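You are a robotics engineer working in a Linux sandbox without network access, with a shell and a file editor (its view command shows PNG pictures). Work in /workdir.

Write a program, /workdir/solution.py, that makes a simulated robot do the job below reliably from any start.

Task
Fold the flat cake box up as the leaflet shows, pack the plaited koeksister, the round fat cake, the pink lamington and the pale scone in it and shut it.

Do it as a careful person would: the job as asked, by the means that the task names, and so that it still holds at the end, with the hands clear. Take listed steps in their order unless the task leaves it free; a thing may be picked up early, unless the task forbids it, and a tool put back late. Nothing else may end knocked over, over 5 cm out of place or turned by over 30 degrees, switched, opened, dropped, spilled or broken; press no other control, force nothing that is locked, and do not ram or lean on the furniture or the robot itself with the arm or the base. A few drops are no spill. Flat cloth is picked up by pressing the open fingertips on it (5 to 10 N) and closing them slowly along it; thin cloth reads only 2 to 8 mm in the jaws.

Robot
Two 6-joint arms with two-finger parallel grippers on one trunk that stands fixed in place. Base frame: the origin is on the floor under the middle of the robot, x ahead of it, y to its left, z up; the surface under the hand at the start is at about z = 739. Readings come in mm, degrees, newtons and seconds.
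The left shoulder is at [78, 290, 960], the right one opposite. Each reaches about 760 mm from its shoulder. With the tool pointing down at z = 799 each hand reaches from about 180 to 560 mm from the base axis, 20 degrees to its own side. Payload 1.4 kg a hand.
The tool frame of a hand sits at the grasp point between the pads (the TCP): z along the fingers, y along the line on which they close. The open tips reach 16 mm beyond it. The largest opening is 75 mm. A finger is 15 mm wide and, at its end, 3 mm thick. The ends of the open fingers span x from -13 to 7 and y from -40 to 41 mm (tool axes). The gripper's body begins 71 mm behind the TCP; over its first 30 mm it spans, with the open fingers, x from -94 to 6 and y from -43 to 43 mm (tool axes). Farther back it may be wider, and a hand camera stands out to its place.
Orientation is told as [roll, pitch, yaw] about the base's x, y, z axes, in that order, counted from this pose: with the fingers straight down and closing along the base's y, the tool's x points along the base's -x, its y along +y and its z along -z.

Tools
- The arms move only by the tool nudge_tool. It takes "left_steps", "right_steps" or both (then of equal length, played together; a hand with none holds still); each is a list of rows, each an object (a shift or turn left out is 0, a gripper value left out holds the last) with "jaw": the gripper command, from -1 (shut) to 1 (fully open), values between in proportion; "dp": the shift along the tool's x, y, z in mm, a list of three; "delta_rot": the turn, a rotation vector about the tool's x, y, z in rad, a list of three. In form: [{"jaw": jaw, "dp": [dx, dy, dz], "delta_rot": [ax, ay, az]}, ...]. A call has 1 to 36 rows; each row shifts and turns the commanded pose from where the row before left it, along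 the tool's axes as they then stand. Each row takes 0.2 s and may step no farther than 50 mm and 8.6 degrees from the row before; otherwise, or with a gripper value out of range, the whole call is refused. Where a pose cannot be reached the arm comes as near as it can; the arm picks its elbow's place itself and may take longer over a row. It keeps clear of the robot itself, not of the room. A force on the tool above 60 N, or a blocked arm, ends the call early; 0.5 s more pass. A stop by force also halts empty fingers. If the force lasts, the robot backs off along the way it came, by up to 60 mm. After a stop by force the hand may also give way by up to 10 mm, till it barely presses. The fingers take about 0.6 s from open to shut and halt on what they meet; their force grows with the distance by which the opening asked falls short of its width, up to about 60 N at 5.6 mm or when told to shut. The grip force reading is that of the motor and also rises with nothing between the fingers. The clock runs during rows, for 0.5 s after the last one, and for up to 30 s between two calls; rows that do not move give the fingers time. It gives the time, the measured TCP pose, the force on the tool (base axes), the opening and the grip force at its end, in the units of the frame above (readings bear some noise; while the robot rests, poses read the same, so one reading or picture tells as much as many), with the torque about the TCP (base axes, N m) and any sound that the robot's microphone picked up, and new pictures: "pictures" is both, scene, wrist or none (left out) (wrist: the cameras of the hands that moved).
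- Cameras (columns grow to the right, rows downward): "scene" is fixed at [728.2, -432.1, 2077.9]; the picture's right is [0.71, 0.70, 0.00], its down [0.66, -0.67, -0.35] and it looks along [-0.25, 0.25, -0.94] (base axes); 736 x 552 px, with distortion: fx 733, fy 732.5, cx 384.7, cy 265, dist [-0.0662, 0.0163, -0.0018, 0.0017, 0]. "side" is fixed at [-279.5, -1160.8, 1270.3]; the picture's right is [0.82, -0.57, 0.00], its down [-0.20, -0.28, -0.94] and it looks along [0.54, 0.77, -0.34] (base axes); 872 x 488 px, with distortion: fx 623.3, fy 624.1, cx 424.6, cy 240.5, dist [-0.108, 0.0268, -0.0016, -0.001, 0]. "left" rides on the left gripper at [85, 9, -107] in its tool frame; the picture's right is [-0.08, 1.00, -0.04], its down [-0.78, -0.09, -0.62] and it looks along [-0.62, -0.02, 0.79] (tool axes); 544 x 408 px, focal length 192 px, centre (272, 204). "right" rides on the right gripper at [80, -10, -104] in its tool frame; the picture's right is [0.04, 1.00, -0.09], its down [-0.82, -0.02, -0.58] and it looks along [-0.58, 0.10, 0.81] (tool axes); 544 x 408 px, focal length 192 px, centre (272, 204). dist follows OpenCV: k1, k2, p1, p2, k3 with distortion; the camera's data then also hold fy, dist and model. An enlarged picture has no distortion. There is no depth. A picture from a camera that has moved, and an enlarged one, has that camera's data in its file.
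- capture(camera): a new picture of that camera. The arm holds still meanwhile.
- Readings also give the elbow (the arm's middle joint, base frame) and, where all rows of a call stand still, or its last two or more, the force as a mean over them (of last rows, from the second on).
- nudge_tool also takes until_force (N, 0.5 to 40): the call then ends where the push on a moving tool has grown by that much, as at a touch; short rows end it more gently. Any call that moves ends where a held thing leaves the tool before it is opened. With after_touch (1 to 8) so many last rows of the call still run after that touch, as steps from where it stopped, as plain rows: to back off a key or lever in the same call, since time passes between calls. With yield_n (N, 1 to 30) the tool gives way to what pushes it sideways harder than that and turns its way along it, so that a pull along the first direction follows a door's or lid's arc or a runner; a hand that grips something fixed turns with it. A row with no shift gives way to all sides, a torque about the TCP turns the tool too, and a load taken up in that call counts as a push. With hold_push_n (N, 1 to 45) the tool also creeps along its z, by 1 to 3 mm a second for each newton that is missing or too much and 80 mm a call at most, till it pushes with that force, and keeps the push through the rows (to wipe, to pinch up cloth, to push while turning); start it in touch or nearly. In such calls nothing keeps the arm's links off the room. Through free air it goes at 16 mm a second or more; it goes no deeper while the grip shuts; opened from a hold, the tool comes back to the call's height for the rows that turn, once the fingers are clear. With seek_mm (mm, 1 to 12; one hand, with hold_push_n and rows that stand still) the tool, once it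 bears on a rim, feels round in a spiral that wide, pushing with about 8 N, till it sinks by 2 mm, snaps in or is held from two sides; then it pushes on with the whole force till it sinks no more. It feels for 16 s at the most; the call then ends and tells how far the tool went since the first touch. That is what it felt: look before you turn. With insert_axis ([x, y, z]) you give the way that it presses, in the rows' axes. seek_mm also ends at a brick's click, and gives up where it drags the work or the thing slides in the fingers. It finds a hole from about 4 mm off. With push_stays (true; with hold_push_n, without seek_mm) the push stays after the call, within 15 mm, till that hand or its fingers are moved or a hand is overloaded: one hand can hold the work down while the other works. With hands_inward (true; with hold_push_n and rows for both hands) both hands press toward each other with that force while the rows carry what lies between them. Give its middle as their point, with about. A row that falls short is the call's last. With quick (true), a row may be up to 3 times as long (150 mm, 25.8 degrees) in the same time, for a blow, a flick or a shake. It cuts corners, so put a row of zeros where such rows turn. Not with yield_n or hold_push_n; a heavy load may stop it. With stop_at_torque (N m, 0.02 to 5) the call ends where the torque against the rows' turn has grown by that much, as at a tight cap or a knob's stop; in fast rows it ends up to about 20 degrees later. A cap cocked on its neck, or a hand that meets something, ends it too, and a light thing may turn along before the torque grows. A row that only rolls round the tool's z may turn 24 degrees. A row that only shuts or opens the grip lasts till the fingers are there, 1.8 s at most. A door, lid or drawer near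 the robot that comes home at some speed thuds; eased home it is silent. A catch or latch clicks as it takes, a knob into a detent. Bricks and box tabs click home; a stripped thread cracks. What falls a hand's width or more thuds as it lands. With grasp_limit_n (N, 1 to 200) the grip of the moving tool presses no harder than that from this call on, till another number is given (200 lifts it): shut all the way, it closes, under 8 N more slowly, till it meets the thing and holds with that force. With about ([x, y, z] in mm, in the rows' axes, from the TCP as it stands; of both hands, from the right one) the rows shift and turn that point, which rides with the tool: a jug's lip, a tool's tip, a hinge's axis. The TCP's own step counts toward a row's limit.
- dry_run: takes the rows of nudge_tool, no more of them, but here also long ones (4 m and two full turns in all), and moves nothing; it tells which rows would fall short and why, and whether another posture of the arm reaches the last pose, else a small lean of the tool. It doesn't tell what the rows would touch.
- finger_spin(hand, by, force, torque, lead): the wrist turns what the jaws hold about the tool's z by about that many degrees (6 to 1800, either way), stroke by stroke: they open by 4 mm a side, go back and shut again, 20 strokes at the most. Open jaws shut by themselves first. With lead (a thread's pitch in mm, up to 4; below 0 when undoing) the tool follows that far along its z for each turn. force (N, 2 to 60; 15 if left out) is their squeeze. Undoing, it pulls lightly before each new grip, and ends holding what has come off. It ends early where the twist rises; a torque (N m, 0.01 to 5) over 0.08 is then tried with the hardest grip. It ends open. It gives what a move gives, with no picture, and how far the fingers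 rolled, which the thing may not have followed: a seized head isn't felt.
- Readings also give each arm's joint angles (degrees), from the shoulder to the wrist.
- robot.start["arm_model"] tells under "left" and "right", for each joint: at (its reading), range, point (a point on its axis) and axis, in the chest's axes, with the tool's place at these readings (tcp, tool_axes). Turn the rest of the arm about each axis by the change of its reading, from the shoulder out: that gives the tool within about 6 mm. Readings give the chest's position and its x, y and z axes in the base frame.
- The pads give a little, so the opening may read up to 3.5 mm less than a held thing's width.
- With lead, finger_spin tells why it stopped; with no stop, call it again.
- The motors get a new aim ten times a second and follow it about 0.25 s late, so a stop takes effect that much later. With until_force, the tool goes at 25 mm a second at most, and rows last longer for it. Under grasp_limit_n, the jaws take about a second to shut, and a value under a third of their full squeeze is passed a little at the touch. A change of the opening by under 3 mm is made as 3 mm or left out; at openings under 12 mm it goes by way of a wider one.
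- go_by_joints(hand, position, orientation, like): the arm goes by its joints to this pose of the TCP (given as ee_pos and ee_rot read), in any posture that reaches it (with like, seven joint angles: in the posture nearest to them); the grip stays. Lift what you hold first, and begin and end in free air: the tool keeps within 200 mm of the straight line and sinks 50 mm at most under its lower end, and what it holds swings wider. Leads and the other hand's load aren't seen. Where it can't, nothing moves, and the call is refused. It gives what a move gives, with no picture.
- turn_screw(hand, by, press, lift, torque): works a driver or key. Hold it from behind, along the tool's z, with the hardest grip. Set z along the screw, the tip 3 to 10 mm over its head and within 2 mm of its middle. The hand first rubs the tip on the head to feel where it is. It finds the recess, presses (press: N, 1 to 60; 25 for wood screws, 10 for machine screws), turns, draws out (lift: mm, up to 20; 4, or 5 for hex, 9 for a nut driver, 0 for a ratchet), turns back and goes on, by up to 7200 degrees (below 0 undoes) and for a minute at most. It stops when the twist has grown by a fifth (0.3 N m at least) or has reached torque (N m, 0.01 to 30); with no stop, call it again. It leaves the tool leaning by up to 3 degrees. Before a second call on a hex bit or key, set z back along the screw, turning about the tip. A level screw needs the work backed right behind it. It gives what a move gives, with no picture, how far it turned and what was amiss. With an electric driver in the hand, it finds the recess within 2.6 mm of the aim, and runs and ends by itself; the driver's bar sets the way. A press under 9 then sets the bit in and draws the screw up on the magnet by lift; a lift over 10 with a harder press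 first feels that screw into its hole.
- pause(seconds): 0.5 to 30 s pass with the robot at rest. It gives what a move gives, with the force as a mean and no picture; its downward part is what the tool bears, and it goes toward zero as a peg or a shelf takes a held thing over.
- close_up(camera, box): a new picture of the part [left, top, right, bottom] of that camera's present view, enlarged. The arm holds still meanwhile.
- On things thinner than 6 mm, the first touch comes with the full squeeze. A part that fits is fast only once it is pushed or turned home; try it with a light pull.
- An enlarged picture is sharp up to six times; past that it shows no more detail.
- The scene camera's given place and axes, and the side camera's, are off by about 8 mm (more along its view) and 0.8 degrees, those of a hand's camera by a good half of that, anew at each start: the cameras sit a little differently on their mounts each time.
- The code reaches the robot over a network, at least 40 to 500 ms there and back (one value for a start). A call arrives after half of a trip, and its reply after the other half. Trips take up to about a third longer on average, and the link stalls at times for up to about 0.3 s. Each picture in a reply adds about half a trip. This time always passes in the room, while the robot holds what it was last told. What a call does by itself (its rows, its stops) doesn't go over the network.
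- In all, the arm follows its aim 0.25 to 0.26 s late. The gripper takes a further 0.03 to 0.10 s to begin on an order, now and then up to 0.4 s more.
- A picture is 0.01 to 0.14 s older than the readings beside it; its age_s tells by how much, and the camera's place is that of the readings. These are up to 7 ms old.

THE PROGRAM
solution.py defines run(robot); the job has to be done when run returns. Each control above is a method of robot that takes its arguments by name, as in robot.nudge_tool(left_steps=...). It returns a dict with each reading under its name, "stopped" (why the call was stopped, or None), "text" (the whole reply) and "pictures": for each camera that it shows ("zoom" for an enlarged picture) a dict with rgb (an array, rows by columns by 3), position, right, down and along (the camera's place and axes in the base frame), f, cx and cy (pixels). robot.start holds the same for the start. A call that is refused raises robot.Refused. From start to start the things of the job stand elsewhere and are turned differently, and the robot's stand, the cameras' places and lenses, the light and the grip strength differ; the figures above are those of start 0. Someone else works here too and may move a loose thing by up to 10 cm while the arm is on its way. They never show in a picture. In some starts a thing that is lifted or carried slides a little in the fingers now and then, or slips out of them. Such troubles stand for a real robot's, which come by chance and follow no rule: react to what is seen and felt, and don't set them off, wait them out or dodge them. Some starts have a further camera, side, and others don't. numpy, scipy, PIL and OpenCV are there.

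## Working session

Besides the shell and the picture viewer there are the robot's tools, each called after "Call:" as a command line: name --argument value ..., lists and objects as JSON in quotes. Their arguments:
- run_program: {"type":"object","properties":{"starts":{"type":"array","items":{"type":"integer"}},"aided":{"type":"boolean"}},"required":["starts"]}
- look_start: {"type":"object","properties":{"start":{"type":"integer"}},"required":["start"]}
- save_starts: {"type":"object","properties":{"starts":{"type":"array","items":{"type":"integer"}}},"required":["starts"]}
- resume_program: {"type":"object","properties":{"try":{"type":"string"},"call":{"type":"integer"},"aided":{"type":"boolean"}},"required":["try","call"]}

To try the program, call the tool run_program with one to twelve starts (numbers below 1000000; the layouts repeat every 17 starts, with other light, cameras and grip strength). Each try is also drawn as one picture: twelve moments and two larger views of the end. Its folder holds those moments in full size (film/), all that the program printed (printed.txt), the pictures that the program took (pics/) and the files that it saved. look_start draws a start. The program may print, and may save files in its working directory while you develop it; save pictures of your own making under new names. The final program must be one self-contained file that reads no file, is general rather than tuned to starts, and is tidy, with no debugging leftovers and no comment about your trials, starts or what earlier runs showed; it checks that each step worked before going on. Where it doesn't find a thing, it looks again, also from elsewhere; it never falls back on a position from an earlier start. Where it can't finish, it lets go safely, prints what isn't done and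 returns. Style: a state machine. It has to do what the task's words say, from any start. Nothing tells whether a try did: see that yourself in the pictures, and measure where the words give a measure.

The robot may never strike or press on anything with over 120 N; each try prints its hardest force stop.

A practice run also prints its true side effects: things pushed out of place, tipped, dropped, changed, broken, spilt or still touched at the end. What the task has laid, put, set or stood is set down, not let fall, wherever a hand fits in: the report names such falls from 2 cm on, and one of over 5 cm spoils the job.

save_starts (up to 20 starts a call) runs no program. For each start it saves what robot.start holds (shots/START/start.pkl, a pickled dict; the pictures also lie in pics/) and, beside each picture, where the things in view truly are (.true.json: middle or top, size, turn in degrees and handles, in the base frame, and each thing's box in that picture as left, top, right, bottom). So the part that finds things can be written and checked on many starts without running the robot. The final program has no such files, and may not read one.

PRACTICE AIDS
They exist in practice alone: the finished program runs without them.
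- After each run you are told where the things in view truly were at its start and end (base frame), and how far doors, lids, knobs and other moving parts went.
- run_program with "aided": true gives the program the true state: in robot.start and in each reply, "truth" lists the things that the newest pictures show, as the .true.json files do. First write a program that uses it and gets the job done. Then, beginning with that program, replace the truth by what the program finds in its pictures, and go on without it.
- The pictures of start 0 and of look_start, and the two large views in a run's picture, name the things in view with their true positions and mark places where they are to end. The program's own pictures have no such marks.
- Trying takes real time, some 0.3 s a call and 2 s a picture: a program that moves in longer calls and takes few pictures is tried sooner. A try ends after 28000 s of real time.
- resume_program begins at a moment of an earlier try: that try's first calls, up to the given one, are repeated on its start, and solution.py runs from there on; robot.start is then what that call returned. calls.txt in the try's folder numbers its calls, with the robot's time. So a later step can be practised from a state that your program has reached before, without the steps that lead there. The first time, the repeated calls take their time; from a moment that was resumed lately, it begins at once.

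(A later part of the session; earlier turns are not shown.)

```bash
cd /workdir && cat dev/k3_motion.py
```

```text
# ---------------------------------------------------------------- moving the arms

SIDES = ("left", "right")
TIP = np.array([0.5, 0.0, 16.0])
SHUT, FULL_OPENING, FULL_GRIP = 3.0, 75.0, 200
JOINT_GIVE = np.degrees(1 / np.array([80.0, 80.0, 80.0, 12.0, 12.0, 11.0]))
JOINT_PLAY = np.array([0.1, 0.37, 0.25, 0.25, 0.27, 0.2])
LOOKOUT_BEARINGS = {"left": (-40, -20, 0), "right": (-100, -75, -50, -25, 0, 25)}
LINK_BALLS = 23
PLATFORM_CORNER = np.array([168.0, 873.0])
ERROR_MEAN = np.r_[np.zeros(6), 0.05, 0.04, 0.45, 0.6, 0, 0, 0, 0, -0.8, 0, np.zeros(6)]
ERROR_SPREAD = np.r_[0.3, 0.7, 0.7, 2, 2, 3, 0.03, 0.03, 0.15, 0.3, 15, 15, 10, 0.4, 0.7, 1.5, 3, 3, 3, 0.35, 0.35, 0.35]

# A place on a hand's way: its true pose, its opening (None: as before), and the force with which a part of it pushes.
Step = namedtuple("Step", "pose opening force part", defaults=(None, (0, 0, 0), TIP))
Block = namedtuple("Block", "pose half")


class Trouble(Exception):
    """A step did not work out."""


class OutOfReach(Trouble):
    """A step wasn't begun, as the arm can't take it."""


class GaveWay(Trouble):
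    """A move was given up, as it was ended early time and again."""


def attitude(back, pitch=0.0, roll=0.0):
    """Tool axes with the camera side toward the bearing back; pitch swings the tips away from that side."""
    return turn(Z, back + 180) @ TOOL_DOWN @ turn(X, roll) @ turn(Y, -pitch)


def placed(R, point, part=TIP):
    """The tool pose that puts this part of the hand at the point."""
    return pose(R, np.asarray(point, float) - R @ part)


def withdrawn(step, distance):
    return Step(shifted(step.pose, -distance * step.pose[:3, 2]), step.opening)


def above(step, height):
    return Step(shifted(step.pose, height * Z), step.opening)


def block_gap(balls, blocks):
    if not blocks:
        return np.inf
    poses, halves = map(np.array, zip(*blocks))
    over = np.abs((balls[None, :, :3] - poses[:, None, :3, 3]) @ poses[:, :3, :3]) - halves[:, None]
    return (np.linalg.norm(np.maximum(over, 0), axis=2) + np.minimum(over.max(2), 0) - balls[:, 3]).min()


def hidden(eye, balls, points):
    """Which of the points the balls hide from the eye."""
    rays, middles = unit(points - eye), balls[:, :3] - eye
    along = rays @ middles.T
    return ((along > balls[:, 3]) & ((middles ** 2).sum(1) - along ** 2 < balls[:, 3] ** 2)).any(1)


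class Arm:
    """One arm: what it reads, what it was last told, and how its readings differ from the truth."""

    def __init__(self, side, reply):
        self.side = side
        self.note(reply)
        self.opening = FULL_OPENING
        self.play, self.droop = JOINT_PLAY, np.zeros(6)
        self.halt()
        self.sure = True
        self.told_mount = inv(self.reading) @ View(reply["pictures"][side]).pose
        self.sightings, self.tips = [], []
        self.set_errors(np.zeros(len(ERROR_SPREAD)))

    def set_errors(self, errors):
        """Joint offsets, sag of the joints, and misplacement of the arm's foot and of its camera."""
        self.errors = errors
        values = ERROR_MEAN + errors * ERROR_SPREAD
        self.offsets, self.sag = values[:6], np.r_[0, values[6:10], 0]
        self.foot = pose(p=ARM_FOOT[self.side]) @ small_pose(values[10:16]) @ pose(p=-ARM_FOOT[self.side])
        self.mount = self.told_mount @ small_pose(values[16:22])

    def note(self, reply):
        R = Rotation.from_euler("xyz", reply[self.side + "_ee_rot"], degrees=True).as_matrix() @ TOOL_DOWN
        self.reading = pose(R, reply[self.side + "_ee_pos"])
        self.q = inverse(self.side, self.reading)[0]
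        self.force = np.array(reply[self.side + "_wrist_force"], float)
        self.width, self.grip = reply[self.side + "_width"], reply[self.side + "_grasp_force"]

    def halt(self):
        """After a stop, the motors aim at where they are."""
        self.command, self.aim, self.lead = self.reading, self.q, np.zeros(6)

    def true(self, q, load=0.0):
        """The true pose of the tool at these joint readings."""
        return self.foot @ forward(self.side, q + self.offsets + self.sag * (weight_torques(self.side, q) - load))[0]

    @property
    def pose(self):
        return self.true(self.q, (self.aim - self.q) / JOINT_GIVE)

    def joints(self, step):
        """The joint readings to aim at for a step, and their least distance from a limit."""
        true = inv(self.foot) @ step.pose
        q, margin = inverse(self.side, true)
        aim = free = q - self.offsets - self.sag * weight_torques(self.side, q)
        if np.any(step.force):
            _, points, axes = forward(self.side, q)
            aim = free + (JOINT_GIVE + self.sag) * (np.cross(axes, apply(true, step.part) - points) @ step.force) / 1000
        spare = min((np.minimum(aim, free) - JOINT_LOW).min(), (JOINT_HIGH - np.maximum(aim, free)).min())
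        return np.clip(aim, JOINT_LOW, JOINT_HIGH), spare if margin > -6 else min(spare, margin)

    def aim_at(self, step):
        if self.joints(Step(step.pose))[1] < -5:
            raise Trouble("the %s arm can't reach %s" % (self.side, step.pose[:3, 3].round()))
        return self.joints(step)[0]

    def row(self, aim, opening):
        """The row that takes the joints to aim, leading each by what its friction holds back."""
        self.lead = np.clip(self.lead + 1.5 * (aim - self.aim), self.droop - self.play, self.droop + self.play)
        command = forward(self.side, aim + self.lead)[0]
        step = inv(self.command) @ command
        self.command, self.aim, self.opening = command, aim, opening
        return {"dp": step[:3, 3].tolist(), "delta_rot": log_rot(step[:3, :3]).tolist(),
                "jaw": float(np.clip(2 * opening / FULL_OPENING - 1, -1, 1))}

    def balls(self, q, opening):
        true = q + self.offsets + self.sag * weight_torques(self.side, q)
        balls = arm_balls(self.side, true, hand_balls(opening, self.mount))
        return np.c_[apply(self.foot, balls[:, :3]), balls[:, 3]]

    def body_gap(self, balls):
        """How far the arm keeps from the plate that it stands on, and its hand from its upper link."""
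        over = apply(inv(self.foot), balls[:-8, :3])[:, ::2] - PLATFORM_CORNER
        return min((np.linalg.norm(np.maximum(over, 0), axis=1) + np.minimum(over.max(1), 0) - balls[:-8, 3]).min(),
                   2 * ball_gap(balls[:-LINK_BALLS], balls[-8:]))


class Rig:
    """Both arms and the cameras."""

    def __init__(self, robot):
        self.robot = robot
        self.reply, self.clicks = robot.start, 0
        self.arms = {side: Arm(side, robot.start) for side in SIDES}
        self.left, self.right = self.arms["left"], self.arms["right"]
        self.cameras = {name: View(robot.start["pictures"][name]) for name in ("scene", *SIDES)}

    def other(self, arm):
        return self.left if arm is self.right else self.right

    def call(self, tool, **arguments):
        try:
            reply = getattr(self.robot, tool)(**arguments)
        except self.robot.Refused as refusal:
            log('REFUSED',refusal)
            raise Trouble("%s was refused: %s" % (tool, refusal)) from refusal
        self.clicks += sum(line.count("click") for line in reply["text"].splitlines() if line.startswith("heard"))
        if "left_ee_pos" in reply:
            self.reply = reply
            for arm in self.arms.values():
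                arm.note(reply)
        return reply

    def play(self, arm, stops, speed, rest=0, tries=4, **options):
        """Take an arm through stops (six joints and the opening), at no more than speed mm a row.

        What gives way between the jaws ends a call early; both arms then go on from where they were."""
        path = [np.r_[arm.aim, arm.opening]]
        for stop in stops:
            fine = np.linspace(path[-1], stop, 9)
            poses = [forward(arm.side, q)[0] for q in fine]
            costs = np.cumsum([0] + [max(np.divide(gap(a, b), (speed, min(7.2, speed / 2)))) + 1e-6
                                     for a, b in zip(poses, poses[1:])])
            shares = np.interp(np.linspace(0, costs[-1], int(costs[-1]) + 2)[1:], costs, np.linspace(0, 1, 9))
            path += list(fine[0] + shares[:, None] * (stop - fine[0]))
        path = path[1:] + path[-1:] * rest
        other = self.other(arm)
        other_stop = np.r_[other.aim, other.opening]
        for first in range(0, len(path), 36):
            rows = [arm.row(stop[:6], stop[6]) for stop in path[first:first + 36]]
            reply = self.call("nudge_tool", **{arm.side + "_steps": rows}, **options)
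            if reply["stopped"]:
                for halted in (arm, other):
                    halted.halt()
                    self.settle(halted)
                gave_way = re.search(r"row (\d+).*left the tool", reply["stopped"])
                if not gave_way:
                    raise Trouble(reply["stopped"])
                self.play(other, [other_stop], 20)
                if not tries:
                    raise GaveWay("what the jaws hold keeps giving way")
                return self.play(arm, path[first + int(gave_way[1]) - 1:], speed, tries=tries - 1, **options)
            if "out of reach" in reply["text"]:
                self.settle(arm)
                raise Trouble("the %s arm fell short" % arm.side)

    def move(self, arm, steps, speed=25.0, opening=None, rest=0, **options):
        """Take a hand through steps along straight lines; an opening given here holds from the start and for all."""
        if opening is not None:
            arm.opening = opening
        elif steps and (steps[0].opening or 0) > arm.width:
            arm.opening = arm.width
        stops = [np.r_[arm.aim, arm.opening]]
        for step in steps:
            a, b = forward(arm.side, stops[-1])[0], forward(arm.side, arm.aim_at(step))[0]
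            count = int(max(np.divide(gap(a, b), (0.97 * speed, 0.97 * min(7.2, speed / 2))))) + 1
            goal = step.opening if opening is None and step.opening is not None else stops[-1][6]
            stops += [np.r_[inverse(arm.side, blend(a, b, s))[0], stops[-1][6] + s * (goal - stops[-1][6])]
                      for s in np.arange(1, count + 1) / count]
        self.play(arm, stops[1:] or stops, speed, rest, **options)

    def guide(self, arm, steps, strain=30.0, **options):
        """Take a hand through steps against a light load, making up each time for how far it has stayed behind."""
        boost = arm.aim - arm.q
        for step in steps:
            goal = arm.aim_at(step)
            self.play(arm, [np.r_[goal + boost, arm.opening if step.opening is None else step.opening]], 12, **options)
            boost += 0.8 * (goal - arm.q)
            log('  strain',gap(forward(arm.side, arm.aim)[0], arm.reading)[0],'lag',gap(forward(arm.side, goal)[0], arm.reading)[0])
            if gap(forward(arm.side, goal + boost)[0], arm.reading)[0] > strain:
                self.play(arm, [np.r_[arm.q, arm.opening]], 12)
                raise Trouble("something holds the %s hand back" % arm.side)

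    def settle(self, arm):
        """After a call that was cut short, the motors may aim elsewhere than was thought; have them aim at where the hand is."""
        here, q, arm.sure = arm.reading, arm.q, False
        place = {key: list(self.reply[arm.side + name]) for key, name in
                 (("position", "_ee_pos"), ("orientation", "_ee_rot"), ("like", "_joint angles"))}
        with contextlib.suppress(Trouble):
            self.call("go_by_joints", hand=arm.side, **place)
            arm.command, arm.aim, arm.lead, arm.sure = here, q, np.zeros(6), True

    def wait(self, seconds):
        self.call("pause", seconds=seconds)

    def look(self, name, points=None):
        """A new picture from a camera, enlarged to the part that shows these points."""
        camera = self.cameras[name]
        if name in SIDES:
            camera.pose = self.arms[name].pose @ self.arms[name].mount
        if points is None:
            picture = self.call("capture", camera=name)["pictures"][name]
        else:
            size = np.array(camera.rgb.shape[1::-1])
            pixels = np.clip(camera.project(points), 0, size)
            half = size / 2 * max(0.15, (np.ptp(pixels, axis=0) / size).max())
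            middle = np.clip((pixels.min(0) + pixels.max(0)) / 2, half, size - half)
            part = np.r_[middle - half, middle + half].round().astype(int).tolist()
            picture = self.call("close_up", camera=name, box=part)["pictures"]["zoom"]
        view = View(picture, camera.palette)
        view.pose = camera.pose
        return view


class Room:
    """What the arms must keep clear of, and the ways round it."""

    MARGIN = 22.0

    def __init__(self, rig, box):
        self.rig, self.box = rig, box
        self.fixtures = {}
        self.random = np.random.default_rng(0)

    def blocks(self, without=()):
        return [block for name, block in {**self.fixtures, **self.box.blocks()}.items() if name not in without]

    def gauge(self, arm, opening, without=()):
        """A function that tells how far the arm, at given joints, is from everything but the named panels."""
        other = self.rig.other(arm)
        neighbour = other.balls(other.q, other.width)
        neighbour = neighbour[(neighbour[:, 3] > 6) | (np.arange(len(neighbour)) % 4 == 0)]
        blocks = self.blocks(without)

        def clearance(q):
            balls = arm.balls(q, opening)
            return min(block_gap(balls, blocks), (balls[:, 2] - balls[:, 3]).min() - self.box.pose[2, 3],
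                       ball_gap(balls, neighbour) - 10, arm.body_gap(balls) - 5)
        return clearance

    def detours(self, arm, start, goal):
        """Lists of joint stops between start and goal, the plainest first; the wrist keeps off the first joint's axis."""
        def raised(q, height, back=0):
            T = forward(arm.side, q)[0]
            return inverse(arm.side, shifted(T, height * Z - back * T[:3, 2] * (1, 1, 0)))[0]

        yield []
        for height in (35, 70, 120, 190):
            yield [raised((start + goal) / 2, height)]
            yield [raised(start, height)]
            yield [raised(goal, height)]
            yield [raised(start, height), raised(goal, height)]
            yield [raised(goal, 0, height)]
            yield [raised(goal, height, height), raised(goal, 0, height)]
        for _ in range(150):
            stops = [raised(q, self.random.uniform(0, 200)) + self.random.normal(0, (15, 15, 15, 25, 25, 20)) for q in (start, goal)]
            if all((forward(arm.side, q)[1][4] - ARM_FOOT[arm.side]) @ heading(q[0]) > 90 for q in stops):
                yield stops

    def route(self, arm, goal, opening):
        """Joint stops that lead to the goal; the margin tapers off toward ends that are close to something.

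        Early on the way, the jaws may still be as they are now."""
        def clearance(q, early):
            return min(gauge(q) for gauge in gauges[:1 + early])

        gauges = [self.gauge(arm, opening)] + [self.gauge(arm, arm.width)] * bool(abs(arm.width - opening) > 8)
        ends = np.array([clearance(arm.aim, True), clearance(goal, False)])
        best = (-np.inf, None)
        for vias in self.detours(arm, arm.aim, goal):
            stops = np.array([arm.aim, *(np.clip(q, JOINT_LOW + 2, JOINT_HIGH - 2) for q in vias), goal])
            lengths = np.cumsum([0, *np.linalg.norm(np.diff(stops, axis=0) * (6, 4, 5, 3, 3, 2), axis=1)])
            worst = np.inf
            for s in self.random.permutation(np.arange(8, lengths[-1], 16)):
                need = min(self.MARGIN, *(ends - 3 + 0.15 * np.maximum(np.array([s, lengths[-1] - s]) - 40, 0)))
                worst = min(worst, clearance(np.array([np.interp(s, lengths, joint) for joint in stops.T]), s < 180) - need)
                if worst <= best[0]:
                    break
            if worst > best[0]:
                best = (worst, stops[1:])
            if worst >= 0:
                break
        if best[0] < -10:
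            raise Trouble("the %s arm finds no free way" % arm.side)
        return best[1]

    def go(self, arm, step, speed=42.0, **options):
        """Take a hand through free air to a step, slowing down at the end."""
        opening = arm.opening if step.opening is None else step.opening
        *stops, goal = self.route(arm, arm.aim_at(step), opening or arm.width)
        back = [arm.aim, *stops][-1] - goal
        stops += [goal + back * min(0.5, degrees / (np.abs(back).max() + 1e-9)) for degrees in (3, 1, 0)]
        arm.opening = opening
        self.rig.play(arm, [np.r_[q, opening] for q in stops], speed, **options)
        if not arm.sure:
            arm.halt()
            self.rig.settle(arm)
            self.rig.move(arm, [step])

    def let_go(self, arm):
        """Stop pushing, open the jaws as far as the fixtures allow, and draw the hand back from whatever it is at."""
        if self.gauge(arm, arm.width)(arm.q) < 12:
            here = Step(arm.pose)
            way = [here] * 4 + [withdrawn(here, 35), above(withdrawn(here, 35), 35)]
            roomy = block_gap(arm.balls(arm.q, FULL_OPENING), list(self.fixtures.values())) > 5
            self.rig.move(arm, [step for step in way if arm.joints(step)[1] > -5], 15,
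                          FULL_OPENING if roomy else min(FULL_OPENING, arm.width + 15))

    def ease(self, arm, steps, without=()):
        """How comfortably the arm can take these steps; below 0 it can't. The fingers may touch anything."""
        plans = [arm.joints(step) for step in steps]
        ease = min(margin for _, margin in plans)
        if ease < 0:
            return ease - 100
        other = self.rig.other(arm)
        neighbour = other.balls(other.q, other.width)
        blocks = self.blocks(without)
        raised = [block for block in blocks if block.pose[2, 3] > self.box.pose[2, 3] + 2 * CARD]
        for step, (aim, _) in zip(steps, plans):
            balls, asked = (arm.balls(q, step.opening or 0) for q in (arm.joints(Step(step.pose))[0], aim))
            fingers, body = np.split(balls, [2 * len(FINGER_BALLS)])
            ease = min(ease, max(0.5, 8 + block_gap(fingers, raised)))
            ease = min(ease, arm.body_gap(balls) - 6, arm.body_gap(asked) - 6, ball_gap(balls, neighbour) - 12,
                       ball_gap(asked[-LINK_BALLS:], neighbour[-LINK_BALLS:]) - 35,
                       2 * block_gap(body, blocks) - 4, 2 * ((body[:, 2] - body[:, 3]).min() - self.box.pose[2, 3]) - 10)
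        return ease

    def lookout(self, arm, points):
        """A step to wait at, where the arm hides few of the points from the scene camera and its own camera shows many."""
        camera, eye = self.rig.cameras[arm.side], self.rig.cameras["scene"].pose[:3, 3]
        choices = []
        for towards, out, z, swing, pitch in itertools.product(LOOKOUT_BEARINGS[arm.side], (170, 240), (935, 1010),
                                                               (-70, -35, 0, 35, 70), (5, 30)):
            T = placed(attitude(towards + 180 + swing, pitch), ARM_FOOT[arm.side] * (1, 1, 0) + out * heading(towards) + z * Z)
            step = Step(arm.foot @ T, FULL_OPENING)
            q, margin = arm.joints(step)
            if margin > 5:
                balls, lens = arm.balls(q, FULL_OPENING), step.pose @ arm.mount
                seen = camera.shows(camera.project(points, lens), 12) & ~hidden(lens[:3, 3], balls + (0, 0, 0, 2), points)
                choices.append((seen.mean() - 4 * hidden(eye, balls + (0, 0, 0, 15), points).mean()
                                - np.linalg.norm(lens[:3, 3] - points.mean(0)) / 1000 - np.abs(q - arm.aim).max() / 500, step))
        for _, step in sorted(choices, key=lambda choice: -choice[0]):
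            if self.gauge(arm, FULL_OPENING)(arm.joints(step)[0]) > 30:
                return step
        raise Trouble("the %s arm has no room to stand aside" % arm.side)
```

```bash
cd /workdir && for d in runs/075_*; do echo $d $(ls $d/pics | wc -l) $(stat -c %y $d/calls.txt | cut -c12-19) $(ls -t $d/pics/* | head -1 | xargs stat -c %y | cut -c12-19) $(ls -tr $d/pics/* | head -1 | xargs stat -c %y | cut -c12-19) $(tail -1 $d/calls.txt); done; free -m; df -h /workdir | tail -1; du -sh runs; cat dev/fake.py | head -40
```

```text
runs/075_start102 404 00:00:00 00:00:00 00:00:00 668 1467.2 s nudge_tool
runs/075_start103 348 00:00:00 00:00:00 00:00:00 666 1513.0 s go_by_joints
runs/075_start104 122 00:00:00 00:00:00 00:00:00 117 248.7 s go_by_joints
runs/075_start106 90 00:00:00 00:00:00 00:00:00 96 205.9 s nudge_tool
runs/075_start107 336 00:00:00 00:00:00 00:00:00 620 1476.4 s go_by_joints
runs/075_start108 338 00:00:00 00:00:00 00:00:00 587 1437.7 s nudge_tool
runs/075_start109 390 00:00:00 00:00:00 00:00:00 707 1579.0 s go_by_joints
runs/075_start110 90 00:00:00 00:00:00 00:00:00 88 177.2 s close_up
runs/075_start112 98 00:00:00 00:00:00 00:00:00 102 184.9 s nudge_tool
runs/075_start114 356 00:00:00 00:00:00 00:00:00 671 1781.3 s go_by_joints
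runs/075_start118 468 00:00:00 00:00:00 00:00:00 752 1927.7 s nudge_tool
runs/075_start55555 416 00:00:00 00:00:00 00:00:00 781 2174.6 s go_by_joints
               total        used        free      shared  buff/cache   available
Mem:            3983         337        3696          13         147        3646
Swap:              0           0           0
/dev/vda        252G  5.7G   76G   7% /
4.2G	runs
"""Offline smoke test: runs solution.py against a robot that tracks perfectly and touches nothing."""
import runpy,pickle,sys,numpy as np,glob,json,os,copy
from scipy.spatial.transform import Rotation as Ro
s=int(sys.argv[1]) if len(sys.argv)>1 else 4
class Robot:
    class Refused(Exception): pass
    lim=200
    def __init__(r):
        r.start=pickle.load(open(f'/workdir/shots/{s}/start.pkl','rb'));r.start['truth']=[t for f in glob.glob(f'/workdir/shots/{s}/pics/*.true.json') for t in json.load(open(f))['things']]
        r.s=dict(r.start);r.s.update(text='',stopped=None)
    def nudge_tool(r,**k):
        D=np.diag([-1.,1,-1]);r.s=dict(r.s);r.lim=k.get('grasp_limit_n',r.lim)
        for h in('left','right'):
            for row in k.get(h+'_steps',[]):
                assert np.linalg.norm(row['dp'])<=50*(3 if k.get('quick') else 1) and np.degrees(np.linalg.norm(row['delta_rot']))<=8.6*(3 if k.get('quick') else 1),row
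                R=Ro.from_euler('xyz',r.s[h+'_ee_rot'],degrees=True).as_matrix()@D
                r.s[h+'_ee_pos']=r.s[h+'_ee_pos']+R@row['dp'];r.s[h+'_ee_rot']=Ro.from_matrix(R@Ro.from_rotvec(row['delta_rot']).as_matrix()@D).as_euler('xyz',degrees=True)
                r.s[h+'_width']=(row['jaw']+1)*37.5 or 50*(r.lim==10);r.s['t']+=.2
        r.s['t']+=.7;return r.s
    def go_by_joints(r,**k): return r.s
    def pause(r,seconds): r.s['t']+=seconds;return r.s
    def capture(r,camera): return r.s
    def close_up(r,camera,box): return dict(r.s,pictures={'zoom':r.s['pictures'][camera]})
os.makedirs('/tmp/fake',exist_ok=True);os.chdir('/tmp/fake')
g={'__name__':'sol'};exec(compile(open('/workdir/solution.py').read(),'/workdir/solution.py','exec'),g);rb=Robot()
if g.get('_STATE'):
    st=rb.start;rb.start={};g['restore'](rb)
    for h,a in g['job'].rig.arms.items():
        rb.s[h+'_ee_pos']=a.command[:3,3];rb.s[h+'_ee_rot']=Ro.from_matrix(a.command[:3,:3]@np.diag([-1.,1,-1])).as_euler('xyz',degrees=True)
    rb.s['truth']=list(g['_TRUTH'].values());rb.start=rb.s
g['run'](rb)
```

```bash
cd /workdir && cat dev/k7_job.py
```

```text
# ---------------------------------------------------------------- the job

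FOLDING_PLACE, PACKING_PLACE = (412.0, -240.0, 0.0), (402.0, -135.0, -2.0)
# Where a hand can't get at a crease, the box is slid to these changes of its place in turn.
PLACE_CHANGES = ((0, 0, 0), (12, 0, 3), (-14, 0, 0), (25, -35, 0), (-10, 35, -3))
# For each state: how many turns it may take, and what isn't done if the job ends there.
STATES = {"look_over": (4, "finding the box, the tray and the leaflet"), "learn_right": (5, "sighting the right arm"),
          "learn_left": (5, "sighting the left arm"), "fold_sides": (32, "standing the sides up"),
          "fold_ears": (18, "turning the ears in"), "fold_front": (32, "locking the front wall"),
          "fold_wings": (26, "folding the lid's wings"), "raise_back": (14, "folding the flap and raising the back wall"),
          "pack": (20, "packing the cakes"), "put_tray_back": (6, "putting the tray back"), "shut": (7, "shutting the lid"),
          "check_lid": (10, "seating the lid")}


class Job:
    """The state machine. Each state is a method that does one step, checks it, and gives the next state."""

    def __init__(self, robot):
        self.rig = Rig(robot)
        self.left, self.right = self.rig.left, self.rig.right
        self.box = Box(shifted(slid(FOLDING_PLACE), TABLE_Z * Z))
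        self.folds = self.box.folds
        self.room = Room(self.rig, self.box)
        self.hands, self.packer = Hands(self.rig, self.room, self.box), Packer(self.rig, self.room)
        self.corner = self.tray_home = None
        self.places, self.slides, self.misses = {}, 0, 0

    def work(self):
        """Go through the states; after trouble, let go, look again and take the same state anew."""
        state, turns, troubles = self.look_over, Counter(), 0
        while state and turns[state] < STATES[state.__name__][0] and troubles < 5:
            turns[state] += 1
            state, troubles = self.take_turn(state, troubles)
        with contextlib.suppress(Trouble):
            self.let_go()
            self.stand_aside(self.box.points())
        if state:
            undone = list(STATES.values())[list(STATES).index(state.__name__):]
            print("Not done:", "; ".join(what for _, what in undone))
        else:
            print("The box is folded, packed and shut.")

    def take_turn(self, state, troubles):
        """Gives the next state, and how many turns in a row have ended in trouble."""
        try:
            if troubles:
                self.let_go()
                if self.left.sightings:
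                    self.see_box()
            following = state()
        except Trouble as trouble:
            print("Trouble in %s: %s" % (STATES[state.__name__][1], trouble))
            log('TROUBLE',trouble)
            self.misses += isinstance(trouble, OutOfReach)
            return state, troubles + 1
        if following != state:
            self.misses = 0
        return following, 0

    def let_go(self):
        for arm in (self.left, self.right):
            self.room.let_go(arm)
            self.rig.settle(arm)

    # ---- looking

    def stand_aside(self, points, arms=None):
        for arm in arms or (self.right, self.left):
            step = self.room.lookout(arm, points)
            if np.abs(arm.aim_at(step) - arm.aim).max() > 8:
                self.room.go(arm, step, grasp_limit_n=FULL_GRIP)

    def see_blank(self):
        """Find the flat blank anew; tells whether it lies as it was thought to."""
        self.stand_aside(self.box.points())
        view = self.rig.look("scene", self.box.points(110))
        camera = fit_camera_to_blank(view, inv(search_blank(view, self.box.pose[2, 3])[0]) @ view.pose, level=True)
        if camera is None:
            raise Trouble("the flat box isn't to be seen")
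        before, self.box.pose = self.box.pose, view.pose @ inv(camera)
        log('blank',self.box.pose[:3,3],bearing(self.box.pose[:,0]))
        return np.less(gap(before, self.box.pose), (1.5, 0.5)).all()

    def see_box(self, arms=None):
        """See where the box is and how it is folded; where it isn't found, or not all of it, look again."""
        arms, margin = arms or (self.right, self.left), 40
        for _ in range(4):
            self.stand_aside(self.box.points(margin - 40), arms)
            views = [self.rig.look(name, self.box.points(margin)) for name in ("scene", *(arm.side for arm in arms))]
            before, found = self.box.points(), track(self.box, views)
            if found and margin == 40 and np.abs(self.box.points() - before).max() < 50:
                return
            margin = 40 if found else 200
        raise Trouble("the box isn't to be seen")

    def see_cakes(self):
        """Find the tray and the cakes anew; where the scene camera misses a cake, the hands' cameras look too."""
        z, fixtures = self.box.pose[2, 3], self.room.fixtures
        around = np.concatenate([apply(fixtures["tray"].pose, lifted(outline_samples(rectangle(TRAY_SIZE + more), 50)[0], 20))
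                                 for more in (-90, 0, 200)] + [apply(self.box.pose, lifted(outline_samples(rectangle(140), 30)[0], 20))])
        self.stand_aside(around)
        cakes, kinds = [], [kind for kind, _ in CAKE_SEATS]
        for name in ("scene", *SIDES):
            view = self.rig.look(name, around + 60 * unit(around - around.mean(0)))
            if name == "scene":
                fixtures["tray"] = find_tray(view, self.corner, fixtures["tray"])
            blocks = self.room.blocks(("bottom", "tray", "wall", *range(len(CAKE_SEATS)))) + list(map(cake_block, cakes))
            for cake in find_cakes(view, kinds, z + CARD, around.min(0) - 100, around.max(0) + 100, blocks):
                cakes.append(cake)
                kinds.remove(cake.kind)
            if not kinds:
                break
        else:
            raise Trouble("the %s isn't to be seen" % kinds[0])
        for k, cake in enumerate(cakes):
            on_tray = (np.abs(apply(inv(fixtures["tray"].pose), cake.pose[:3, 3])) < fixtures["tray"].half).all()
            cake.pose[2, 3] = z + (TRAY_FLOOR if on_tray else CARD)
            fixtures[k] = cake_block(cake)
        return cakes

    # ---- states

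    def look_over(self):
        self.stand_aside(np.array(list(itertools.product(range(270, 700, 70), range(-560, 400, 80), [TABLE_Z]))))
        scene, whole = self.rig.cameras["scene"], self.rig.look("scene")
        self.box.pose = search_blank(whole, TABLE_Z)[0]
        view = self.rig.look("scene", self.box.points(45))
        camera = fit_camera_to_blank(view, inv(self.box.pose) @ view.pose)
        if camera is None:
            raise Trouble("the flat box isn't to be seen")
        seen = view.pose @ inv(camera)
        self.box.pose = pose(turn(Z, bearing(seen[:, 0])), (*seen[:2, 3], (2 * TABLE_Z + seen[2, 3]) / 3))
        whole.pose = scene.pose = self.box.pose @ camera
        whole.palette = scene.palette = Palette.of_blank(view, camera)
        self.corner, self.room.fixtures = find_fixtures(whole, self.box.pose[2, 3])
        return self.learn_right

    def learn(self, arm, count):
        """Have an arm see the blank from so many places; what it saw while the blank was moved doesn't count."""
        kept = list(arm.sightings)
        survey(self.room, arm, np.r_[FOLDING_PLACE[:2], self.box.pose[2, 3]], count - len(kept))
        if not self.see_blank():
            arm.sightings = kept
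            fit_arm(arm)
        return len(arm.sightings) >= 0.7 * count

    def learn_right(self):
        return self.learn_left if self.learn(self.right, 12) else self.learn_right

    def learn_left(self):
        return self.fold_sides if self.learn(self.left, 10) else self.learn_left

    def put_in_place(self, liked):
        """Slide the box by a standing side wall to a place near the liked one, if it isn't there; tells whether it was slid."""
        walls = [name for name in WALLS if self.folds[name] > 53]
        wanted = tuple(np.add(liked, PLACE_CHANGES[self.misses % len(PLACE_CHANGES)]))
        cramped = self.misses and wanted not in self.places
        if wanted not in self.places:
            pried = (-137, 0) if liked == FOLDING_PLACE else (-124.5, -220)
            self.places = {wanted: Place(self.box, self.room.fixtures, self.corner,
                                         np.r_[apply(self.right.foot, (*wanted[:2], TABLE_Z))[:2], wanted[2]], pried)}
        place = self.places[wanted]
        self.slides = self.slides + 1 if walls and (cramped or not place.suits(self.box.pose)) and self.slides < 2 else 0
        if not self.slides:
            return False
        log('place',place.pose[:3,3],bearing(place.pose[:,0]))
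        first_that_works(walls + ["front"] * bool(self.folds["lid"] > 25), lambda name: self.hands.slide(self.right, name, place.pose))
        self.see_box()
        return True

    def stand_up(self, names):
        """Take the panel that is furthest on one step toward standing upright; tells whether all stand."""
        def step(name):
            if self.folds[name] < 53:
                self.hands.pry(self.right, name)
            else:
                self.hands.flatten(self.right, name, 170, 6)

        names = sorted((name for name in names if self.folds[name] < 90), key=lambda name: -round(self.folds[name] / 10))
        if names:
            first_that_works(names, step)
            self.see_box()
        return not names

    def fold_sides(self):
        done = not self.put_in_place(FOLDING_PLACE) and self.stand_up(WALLS)
        return self.fold_ears if done else self.fold_sides

    def fold_ears(self):
        ears = [name for name in EARS if self.folds[name] < 83]
        if not ears:
            return self.fold_front
        if not self.put_in_place(FOLDING_PLACE):
            self.hands.swing_ear(self.right, ears[0], 158, 6)
            self.see_box()
        return self.fold_ears

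    def fold_front(self):
        self.box.locked = self.rig.clicks > 0 and self.folds["front"] > 80 and self.folds["top"] + self.folds["inner"] > 165
        if self.box.locked:
            return self.fold_wings
        if self.put_in_place(FOLDING_PLACE if self.folds["front"] < 42 else PACKING_PLACE):
            return self.fold_front
        if self.folds["front"] < 8 and self.hands.slope("top") < 24:
            self.hands.pry(self.right, "top", 88)
        elif self.folds["front"] < 8 and self.hands.slope("top") < 62:
            self.hands.crease_inner(self.right)
        elif self.folds["front"] < 42:
            self.hands.pry(self.right, "front")
        else:
            self.hands.roll_in(self.left, self.right, lambda: self.see_box([self.right]))
        self.see_box()
        return self.fold_front

    def fold_wings(self):
        done = not self.put_in_place(PACKING_PLACE) and self.stand_up(WINGS)
        return self.raise_back if done else self.fold_wings

    def raise_back(self):
        if self.folds["back"] > 18:
            return self.pack
        if self.put_in_place(PACKING_PLACE):
            return self.raise_back
        if self.folds["flap"] < 38:
            self.hands.pry(self.right, "flap", 100)
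        else:
            out = self.hands.pin(self.left, (-10, 20), itertools.product((150, 180), (20, 28, 36)))
            self.hands.raise_lid(self.right)
            self.rig.move(self.left, out, 15)
        self.see_box()
        return self.raise_back

    def pack(self):
        loose = dict(enumerate(self.see_cakes()))
        seats = []
        for kind, place in CAKE_SEATS:
            seat = self.box.pose @ shifted(slid(place), CARD * Z)
            on_it = [k for k, cake in loose.items() if cake.kind == kind and gap(cake.pose, seat)[0] < 20]
            if on_it:
                del loose[on_it[0]]
            else:
                seats.append((kind, seat))
        strays = [k for k, cake in loose.items() if (np.abs(apply(inv(self.box.pose), cake.pose[:3, 3])) < EAR_Y).all()]
        moves = [(k, seat) for k, (kind, seat) in itertools.product(strays, seats) if loose[k].kind == kind]
        moves += [(k, seat) for (kind, seat), k in itertools.product(seats, loose) if loose[k].kind == kind and k not in strays]
        for arm, (k, seat) in itertools.product((self.left, self.right), moves):
            block = self.room.fixtures.pop(k)
            holds = self.packer.plan(arm, loose[k], seat)
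            if holds:
                self.packer.carry(arm, loose[k], *holds)
                self.see_box()
                return self.pack
            self.room.fixtures[k] = block
        if len(strays) == len(loose):
            return self.put_tray_back
        tray = self.room.fixtures["tray"].pose
        self.tray_home = tray if self.tray_home is None else self.tray_home
        self.packer.shift_tray(self.left, shifted(tray, 70 * unit((ARM_FOOT["left"] - tray[:3, 3]) * (1, 1, 0))))
        return self.pack

    def put_tray_back(self):
        tray = self.room.fixtures["tray"].pose
        if self.tray_home is not None:
            home = min((self.tray_home, self.tray_home @ slid((0, 0, 180))), key=lambda T: gap(T, tray)[1])
            if np.greater(gap(tray, home), (20, 10)).any():
                self.packer.shift_tray(self.left, home)
                self.see_cakes()
                return self.put_tray_back
        self.see_box()
        return self.shut

    def shut(self):
        if self.put_in_place(PACKING_PLACE):
            return self.shut
        hands, left, right = self.hands, self.left, self.right
        out = hands.pin_front(left)
        stance = hands.lower_lid(right)
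        self.rig.move(left, out, 12)
        self.see_box([left])
        stance.frame = hands.crease_frame("back")
        out = hands.tuck_flap(left, np.clip(stance.place(right, OUTER)[0], -2, 12))
        hands.roll_lid(right, stance, (74, 79, 82))
        self.rig.guide(left, out, 60)
        hands.press_home(right, stance, 82)
        self.see_box()
        return self.check_lid

    def check_lid(self):
        """The lid springs open unless its wings and flap are inside the box."""
        slope = 180 - self.folds["back"] - self.folds["lid"]
        if slope > 18:
            return self.shut
        if slope > 3 or self.folds["back"] < 84:
            self.hands.press_again(self.right)
            self.see_box()
            return self.check_lid
        return None


def first_that_works(names, step):
    """Take the step for the first of the names at which the hand can get."""
    for name in names[:-1]:
        try:
            return step(name)
        except OutOfReach:
            continue
    return step(names[-1])
```

```bash
cd /workdir && cat dev/k4_track.py
```

```text
# ---------------------------------------------------------------- following the box as it is folded

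NAMES = list(PANELS)
TRIED_FOLDS = {**{name: np.arange(-80 if "ear" in name else 0, 112, 3.5) for name in NAMES[1:]}, "front": np.arange(0, 94, 3),
               "top": np.arange(0, 91, 30), "inner": np.arange(0, 128, 3.5), "back": np.arange(0, 93, 2), "lid": np.arange(0, 98, 1.5)}
DIRECTIONS = 16


def blank_map():
    """The number of the panel at each square millimetre of the flat blank, or -1; the origin is at (400, 400)."""
    numbers = np.full((800, 800), -1, np.int32)
    for k, panel in enumerate(PANELS.values()):
        low, high = panel[3].min(0).astype(int) - 1, panel[3].max(0).astype(int) + 1
        cells = np.mgrid[low[0]:high[0], low[1]:high[1]].reshape(2, -1)
        numbers[tuple(cells[:, within(panel[3], cells.T + 0.5)] + 400)] = k
    return numbers


BLANK_MAP = blank_map()


def panel_at(points):
    cells = np.clip(points + 400, 0, 799).astype(int)
    return BLANK_MAP[cells[..., 0], cells[..., 1]]


def blank_edges():
    """Points on both faces along the cut edges, and on the outer face along the creases: panels, places, normals, parents."""
    rows = []
    for k, (parent, _, _, outline) in enumerate(PANELS.values()):
        for count, (point, normal) in enumerate(zip(*outline_samples(outline, 4.5))):
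            beyond = panel_at(point + normal)
            if beyond < 0 or (NAMES[beyond] == parent and count % 2 == 0):
                rows.append((k, (*point, count % 2 * CARD), (*normal, 0), beyond))
    return map(np.array, zip(*rows))


EDGE_PANELS, EDGE_POINTS, EDGE_NORMALS, EDGE_PARENTS = blank_edges()
EDGE_CREASES = EDGE_PARENTS >= 0
OUTLINES = np.array([lifted(np.pad(panel[3], ((0, 12 - len(panel[3])), (0, 0)), "edge"), CARD / 2) for panel in PANELS.values()])


class Shape:
    """The box's edges in the room."""

    def __init__(self, where, folds):
        self.frames = where @ np.array(list(panel_poses(folds).values()))
        self.outlines = OUTLINES @ self.frames[:, :3, :3].transpose(0, 2, 1) + self.frames[:, None, :3, 3]
        self.turns = self.frames[EDGE_PANELS, :3, :3]
        self.points = self.turned(EDGE_POINTS) + self.frames[EDGE_PANELS, :3, 3]
        self.flanks = np.where(EDGE_CREASES[:, None], -self.frames[EDGE_PARENTS, :3, 2], self.turned(EDGE_NORMALS))
        self.faces = self.turns[..., 2] * np.sign(EDGE_POINTS[:, 2:] - CARD / 2)
        self.tangents = self.turned(EDGE_NORMALS[:, (1, 0, 2)] * (-1, 1, 0))
        self.sharp = ~EDGE_CREASES | (np.array([folds[name] for name in NAMES])[EDGE_PANELS] > 25)

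    def turned(self, vectors):
        return np.einsum("nij,nj->ni", self.turns, vectors)

    def seen_from(self, eye):
        """The numbers of the edge points that no panel hides from the eye."""
        rays = eye - self.points
        facing = np.flatnonzero(self.sharp & (((rays * self.flanks).sum(1) > 0) | ((rays * self.faces).sum(1) > 0)))
        local = (np.r_[[eye], self.points[facing]] - self.frames[:, None, :3, 3]) @ self.frames[:, :3, :3] - CARD / 2 * Z
        eyes, points = local[:, :1], local[:, 1:]
        share = points[..., 2] / (points[..., 2] - eyes[..., 2] + 1e-9)
        met = panel_at(points[..., :2] + share[..., None] * (eyes - points)[..., :2])
        return facing[~((met == np.arange(len(NAMES))[:, None]) & (met != EDGE_PANELS[facing]) & (share > 0) & (share < 1)).any(0)]


class Edges:
    """How strong an edge of card a view shows at each pixel and in each direction; above 1 it stands out from the grain."""

    def __init__(self, view):
        self.view, self.camera = view, view.pose
        tint = chroma(cv2.GaussianBlur(view.rgb, (0, 0), 1.5))
        card, bare = view.palette.is_card(tint), view.palette.is_table(tint)
        self.plain = ndimage.maximum_filter(card | bare, 5)
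        self.card = cv2.resize(card.astype(np.float32) - bare, None, fx=0.25, fy=0.25, interpolation=cv2.INTER_AREA)
        near_card = ndimage.maximum_filter(ndimage.minimum_filter(card, 3), 15)
        roots = cv2.GaussianBlur(np.sqrt(view.rgb + 4) @ np.float32([(0.4, 1), (0.4, -1), (0.2, 0)]), (0, 0), 0.8)
        slopes = [cv2.Sobel(roots, -1, *order) for order in ((1, 0), (0, 1))]
        offsets = np.stack(np.mgrid[-5:6, -5:6][::-1], -1)
        layers = []
        for normal in (heading(180 * k / DIRECTIONS)[:2].astype(np.float32) for k in range(DIRECTIONS)):
            stroke = np.exp(-2 * (offsets @ normal) ** 2 - (offsets ** 2).sum(-1) / 24)
            across = cv2.filter2D(slopes[0] * normal[0] + slopes[1] * normal[1], -1, stroke / stroke.sum())
            layers.append(cv2.magnitude(*cv2.split(across)))
        self.strength = np.array(layers) * near_card / np.float32(3.5 * np.median(layers[0]) + 0.2)
        self.nearby = np.array([cv2.GaussianBlur(cv2.dilate(layer ** 2 / (1 + layer ** 2), np.ones((3, 3))), (0, 0), 1.0)
                                for layer in self.strength])

    def expected(self, shape):
        """The edge points that should show: their numbers, pixels, normals in the picture, directions and lengths."""
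        seen = shape.seen_from(self.camera[:3, 3])
        pixels, ahead = self.view.project(shape.points[seen] + np.multiply.outer((0, 1), shape.tangents[seen]), self.camera)
        shown = self.view.shows(pixels, 4)
        normals = (ahead - pixels)[shown, ::-1] * (-1, 1)
        lengths = np.linalg.norm(normals, axis=1) + 1e-9
        directions = np.round(np.arctan2(normals[:, 1], normals[:, 0]) / np.pi * DIRECTIONS).astype(int) % DIRECTIONS
        return seen[shown], pixels[shown], normals / lengths[:, None], directions, np.minimum(lengths, 1)

    def cells(self, pixels):
        columns, rows = np.moveaxis(np.clip(pixels.round().astype(int), 0, np.array(self.plain.shape[::-1]) - 1), -1, 0)
        return rows, columns

    def support(self, shape):
        """For each panel, how much the picture speaks for its place, and how much of its edge should show."""
        seen, pixels, _, directions, lengths = self.expected(shape)
        cells = self.cells(pixels)
        lengths = lengths * self.plain[cells]
        votes = self.nearby[(directions, *cells)] - np.where(EDGE_CREASES[seen], 0.3, 0.45)
        return np.array([np.bincount(EDGE_PANELS[seen], weights, len(NAMES)) for weights in (votes * lengths, lengths)])

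    def cover(self, shape):
        """How many square millimetres more of card than of table show within the box's outline."""
        inside = np.zeros(self.card.shape, np.uint8)
        for outline in np.clip(self.view.project(shape.outlines, self.camera) - 1, -4000, 4000).astype(np.int32):
            cv2.fillConvexPoly(inside, outline, 1, shift=2)
        depth = np.linalg.norm(shape.points.mean(0) - self.camera[:3, 3])
        return np.vdot(self.card, inside) * (4 * depth / self.view.focal[0]) ** 2

    def aim(self, shape, reach, toll):
        """The turn of the camera, by some pixels at a toll for each, that lays the expected edges best on those that show."""
        _, pixels, _, directions, lengths = self.expected(shape)
        shifts = np.mgrid[-reach:reach + 1:2, -reach:reach + 1:2].reshape(2, -1).T
        scores = self.nearby[(directions, *self.cells(pixels + shifts[:, None]))] @ lengths - toll * np.linalg.norm(shifts, axis=1)
        right, down = np.degrees(shifts[np.argmax(scores)] / self.view.focal)
        return scores.max(), np.array([0, 0, 0, down, -right, 0])

    def matches(self, shape, reach):
        """The edge points that show within some pixels of their places: their numbers, where they show, and normals."""
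        seen, pixels, normals, directions, lengths = self.expected(shape)
        offsets = np.arange(-reach - 0.5, reach + 0.6, 0.5)
        lines = pixels[:, None] + offsets[:, None] * normals[:, None]
        strength = ndimage.map_coordinates(self.strength, np.broadcast_arrays(directions[:, None], lines[..., 1], lines[..., 0]), order=1)
        peaks = strength[:, 1:-1] * (strength[:, 1:-1] > np.maximum(strength[:, :-2], strength[:, 2:]))
        best = np.argmax(np.minimum(peaks, 3) / (1 + 2 * (offsets[1:-1] / reach) ** 2), 1)
        good = np.flatnonzero((peaks[np.arange(len(best)), best] > 0.9) & (lengths > 0.2))
        return seen[good], lines[good, best[good] + 1], normals[good]


class Tracker:
    """Fits the box's pose and folds to the scene camera's view, which comes first, and to those of the hands."""

    CAMERA_PLAY = np.array([1.5, 1.5, 1.5, 0.3, 0.3, 0.3])

    def __init__(self, box, folds, pictures):
        self.pose, self.folds, self.thought = box.pose, dict(folds), dict(folds)
        self.fast = box.fast()
        self.pictures, self.slack = pictures, np.zeros((len(pictures), 6))
        self.place_cameras()

    def merits(self, folds):
        """How much speaks for these folds in all, against those that were thought, and for each panel by itself."""
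        shape = Shape(self.pose, folds)
        votes = sum(picture.support(shape)[0] for picture in self.pictures)
        changes = np.abs([folds[name] - self.thought[name] for name in NAMES])
        return (votes.sum() + sum(picture.cover(shape) for picture in self.pictures) / 600
                - (5 * np.minimum(changes / 15, 1) + 0.02 * changes).sum()), *votes

    def locate(self):
        """Find the box roughly by its outline against the table."""
        view, middle = self.pictures[0].view, self.pose[:3, 3]
        plan = Plan(view, middle[2], middle - 520, middle + 520)
        outlines = [apply(inv(self.pose), cast(outline, view.pose[:3, 3], middle[2]))[:, :2] for outline in Shape(self.pose, self.folds).outlines]
        self.pose = plan.match(view.palette.is_card(plan.tint), view.palette.is_table(plan.tint), outlines,
                               bearing(self.pose[:, 0]) + np.arange(-72, 73, 6), (20, 16))[0]

    def align(self):
        """Lay the box's edges on those in the scene camera's view, and then aim the hands' cameras at them."""
        trials = [self.pose @ slid((0, 0, angle)) for angle in range(-8, 9)]
        (_, slack), where = max(((self.pictures[0].aim(Shape(T, self.folds), 50, 0.1), T) for T in trials), key=lambda trial: trial[0][0])
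        camera = self.pictures[0].camera
        middle = apply(camera @ small_pose(-slack) @ inv(camera), where[None, :3, 3])
        self.pose = pose(where[:3, :3], cast(middle, camera[:3, 3], where[2, 3])[0])
        self.refine(4, 1, 0)
        self.slack[1:] = [picture.aim(Shape(self.pose, self.folds), 18, 1)[1] for picture in self.pictures[1:]]
        self.place_cameras()
        self.refine(4, len(self.pictures), 0)

    def refine(self, reach, count, fold_play):
        """One round of fitting to the edges found in the first so many pictures."""
        found = [picture.matches(Shape(self.pose, self.folds), reach) for picture in self.pictures[:count]]
        play = np.r_[8, 8, 3, [fold_play * (name not in self.fast) for name in NAMES[1:]], np.zeros(6), np.tile(self.CAMERA_PLAY, len(self.slack) - 1)]

        def changed(v):
            shift, bends, slack = np.split(v * play, [3, len(NAMES) + 2])
            return self.pose @ slid(shift), {name: self.folds[name] + bend for name, bend in zip(NAMES, (0, *bends))}, self.slack + slack.reshape(-1, 6)

        def misses(v):
            where, folds, slack = changed(v)
            points = Shape(where, folds).points
            return np.concatenate([((picture.view.project(points[seen], picture.view.pose @ small_pose(off)) - pixels) * normals).sum(1)
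                                   for picture, off, (seen, pixels, normals) in zip(self.pictures, slack, found)])

        v = np.zeros(len(play))
        now = misses(v)
        slopes = np.array([misses(0.01 * row) - now if scale else 0 * now for row, scale in zip(np.eye(len(v)), play)]) / 0.01
        drift = np.r_[0, 0, 0, [(self.folds[name] - self.thought[name]) / (fold_play or 1) for name in NAMES[1:]], (self.slack / self.CAMERA_PLAY).ravel()]
        for scale in np.linspace(reach, reach / 3, 6):
            weighted = 0.2 * slopes / (1 + ((now + v @ slopes) / scale) ** 2) ** 2
            v = -np.linalg.solve(weighted @ slopes.T + np.eye(len(v)), weighted @ now + drift)
        self.pose, self.folds, self.slack = changed(v)
        self.place_cameras()

    def place_cameras(self):
        for picture, off in zip(self.pictures, self.slack):
            picture.camera = picture.view.pose @ small_pose(off)

    def search(self, name, folds):
        """The folds with the best angles for a crease and for those beyond it, and their merit."""
        angles = np.r_[folds[name], TRIED_FOLDS[name]]
        merits = np.array([self.merits({**folds, name: angle}) for angle in angles])
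        beyond = [other for other in NAMES if PANELS[other][0] == name and other not in self.fast]
        own, chosen = merits[:, 1 + NAMES.index(name)], [np.argmax(merits[:, 0])]
        for k in np.argsort(-own):
            if beyond and len(chosen) < 3 + (name == "top") and np.abs(angles[chosen] - angles[k]).min() > 4 * len(chosen) - 2:
                chosen.append(k)
        results = []
        for k in chosen:
            result = {**folds, name: angles[k]}, merits[k, 0]
            for other in beyond:
                result = self.search(other, result[0])
            results.append(result)
        return max(results, key=lambda result: result[1])

    def fit(self):
        """Gives how well the pictures bear the result out."""
        self.locate()
        self.align()
        for _ in range(2):
            before = self.folds
            for name in NAMES:
                if PANELS[name][0] == "bottom" and name not in self.fast:
                    self.folds = self.search(name, self.folds)[0]
            news = {name: self.folds[name] for name in NAMES if abs(self.folds[name] - before[name]) > 4}
            self.thought.update(news)
            for reach in (4, 3, 3):
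                self.refine(reach, len(self.pictures), 10)
            if not news:
                break
        votes, lengths = sum(picture.support(Shape(self.pose, self.folds)).sum(1) for picture in self.pictures)
        return votes / (lengths + 1)


def track(box, views):
    """Bring the box's pose and folds up to date; tells whether the views show it well enough."""
    pictures, best = [Edges(view) for view in views], (-1, None)
    springy = ("back", "lid") if box.locked else ("front", "top", "inner")
    for folds in (box.folds, {**box.folds, **{name: 0.62 * box.folds[name] for name in springy}}):
        tracker = Tracker(box, folds, pictures)
        best = max(best, (tracker.fit(), tracker), key=lambda pair: pair[0])
        if best[0] > 0.41:
            break
    quality, tracker = best
    box.last=best#DBG
    box.pose = tracker.pose
    if quality > 0.3:
        box.folds.update(tracker.folds)
    return quality > 0.3
```

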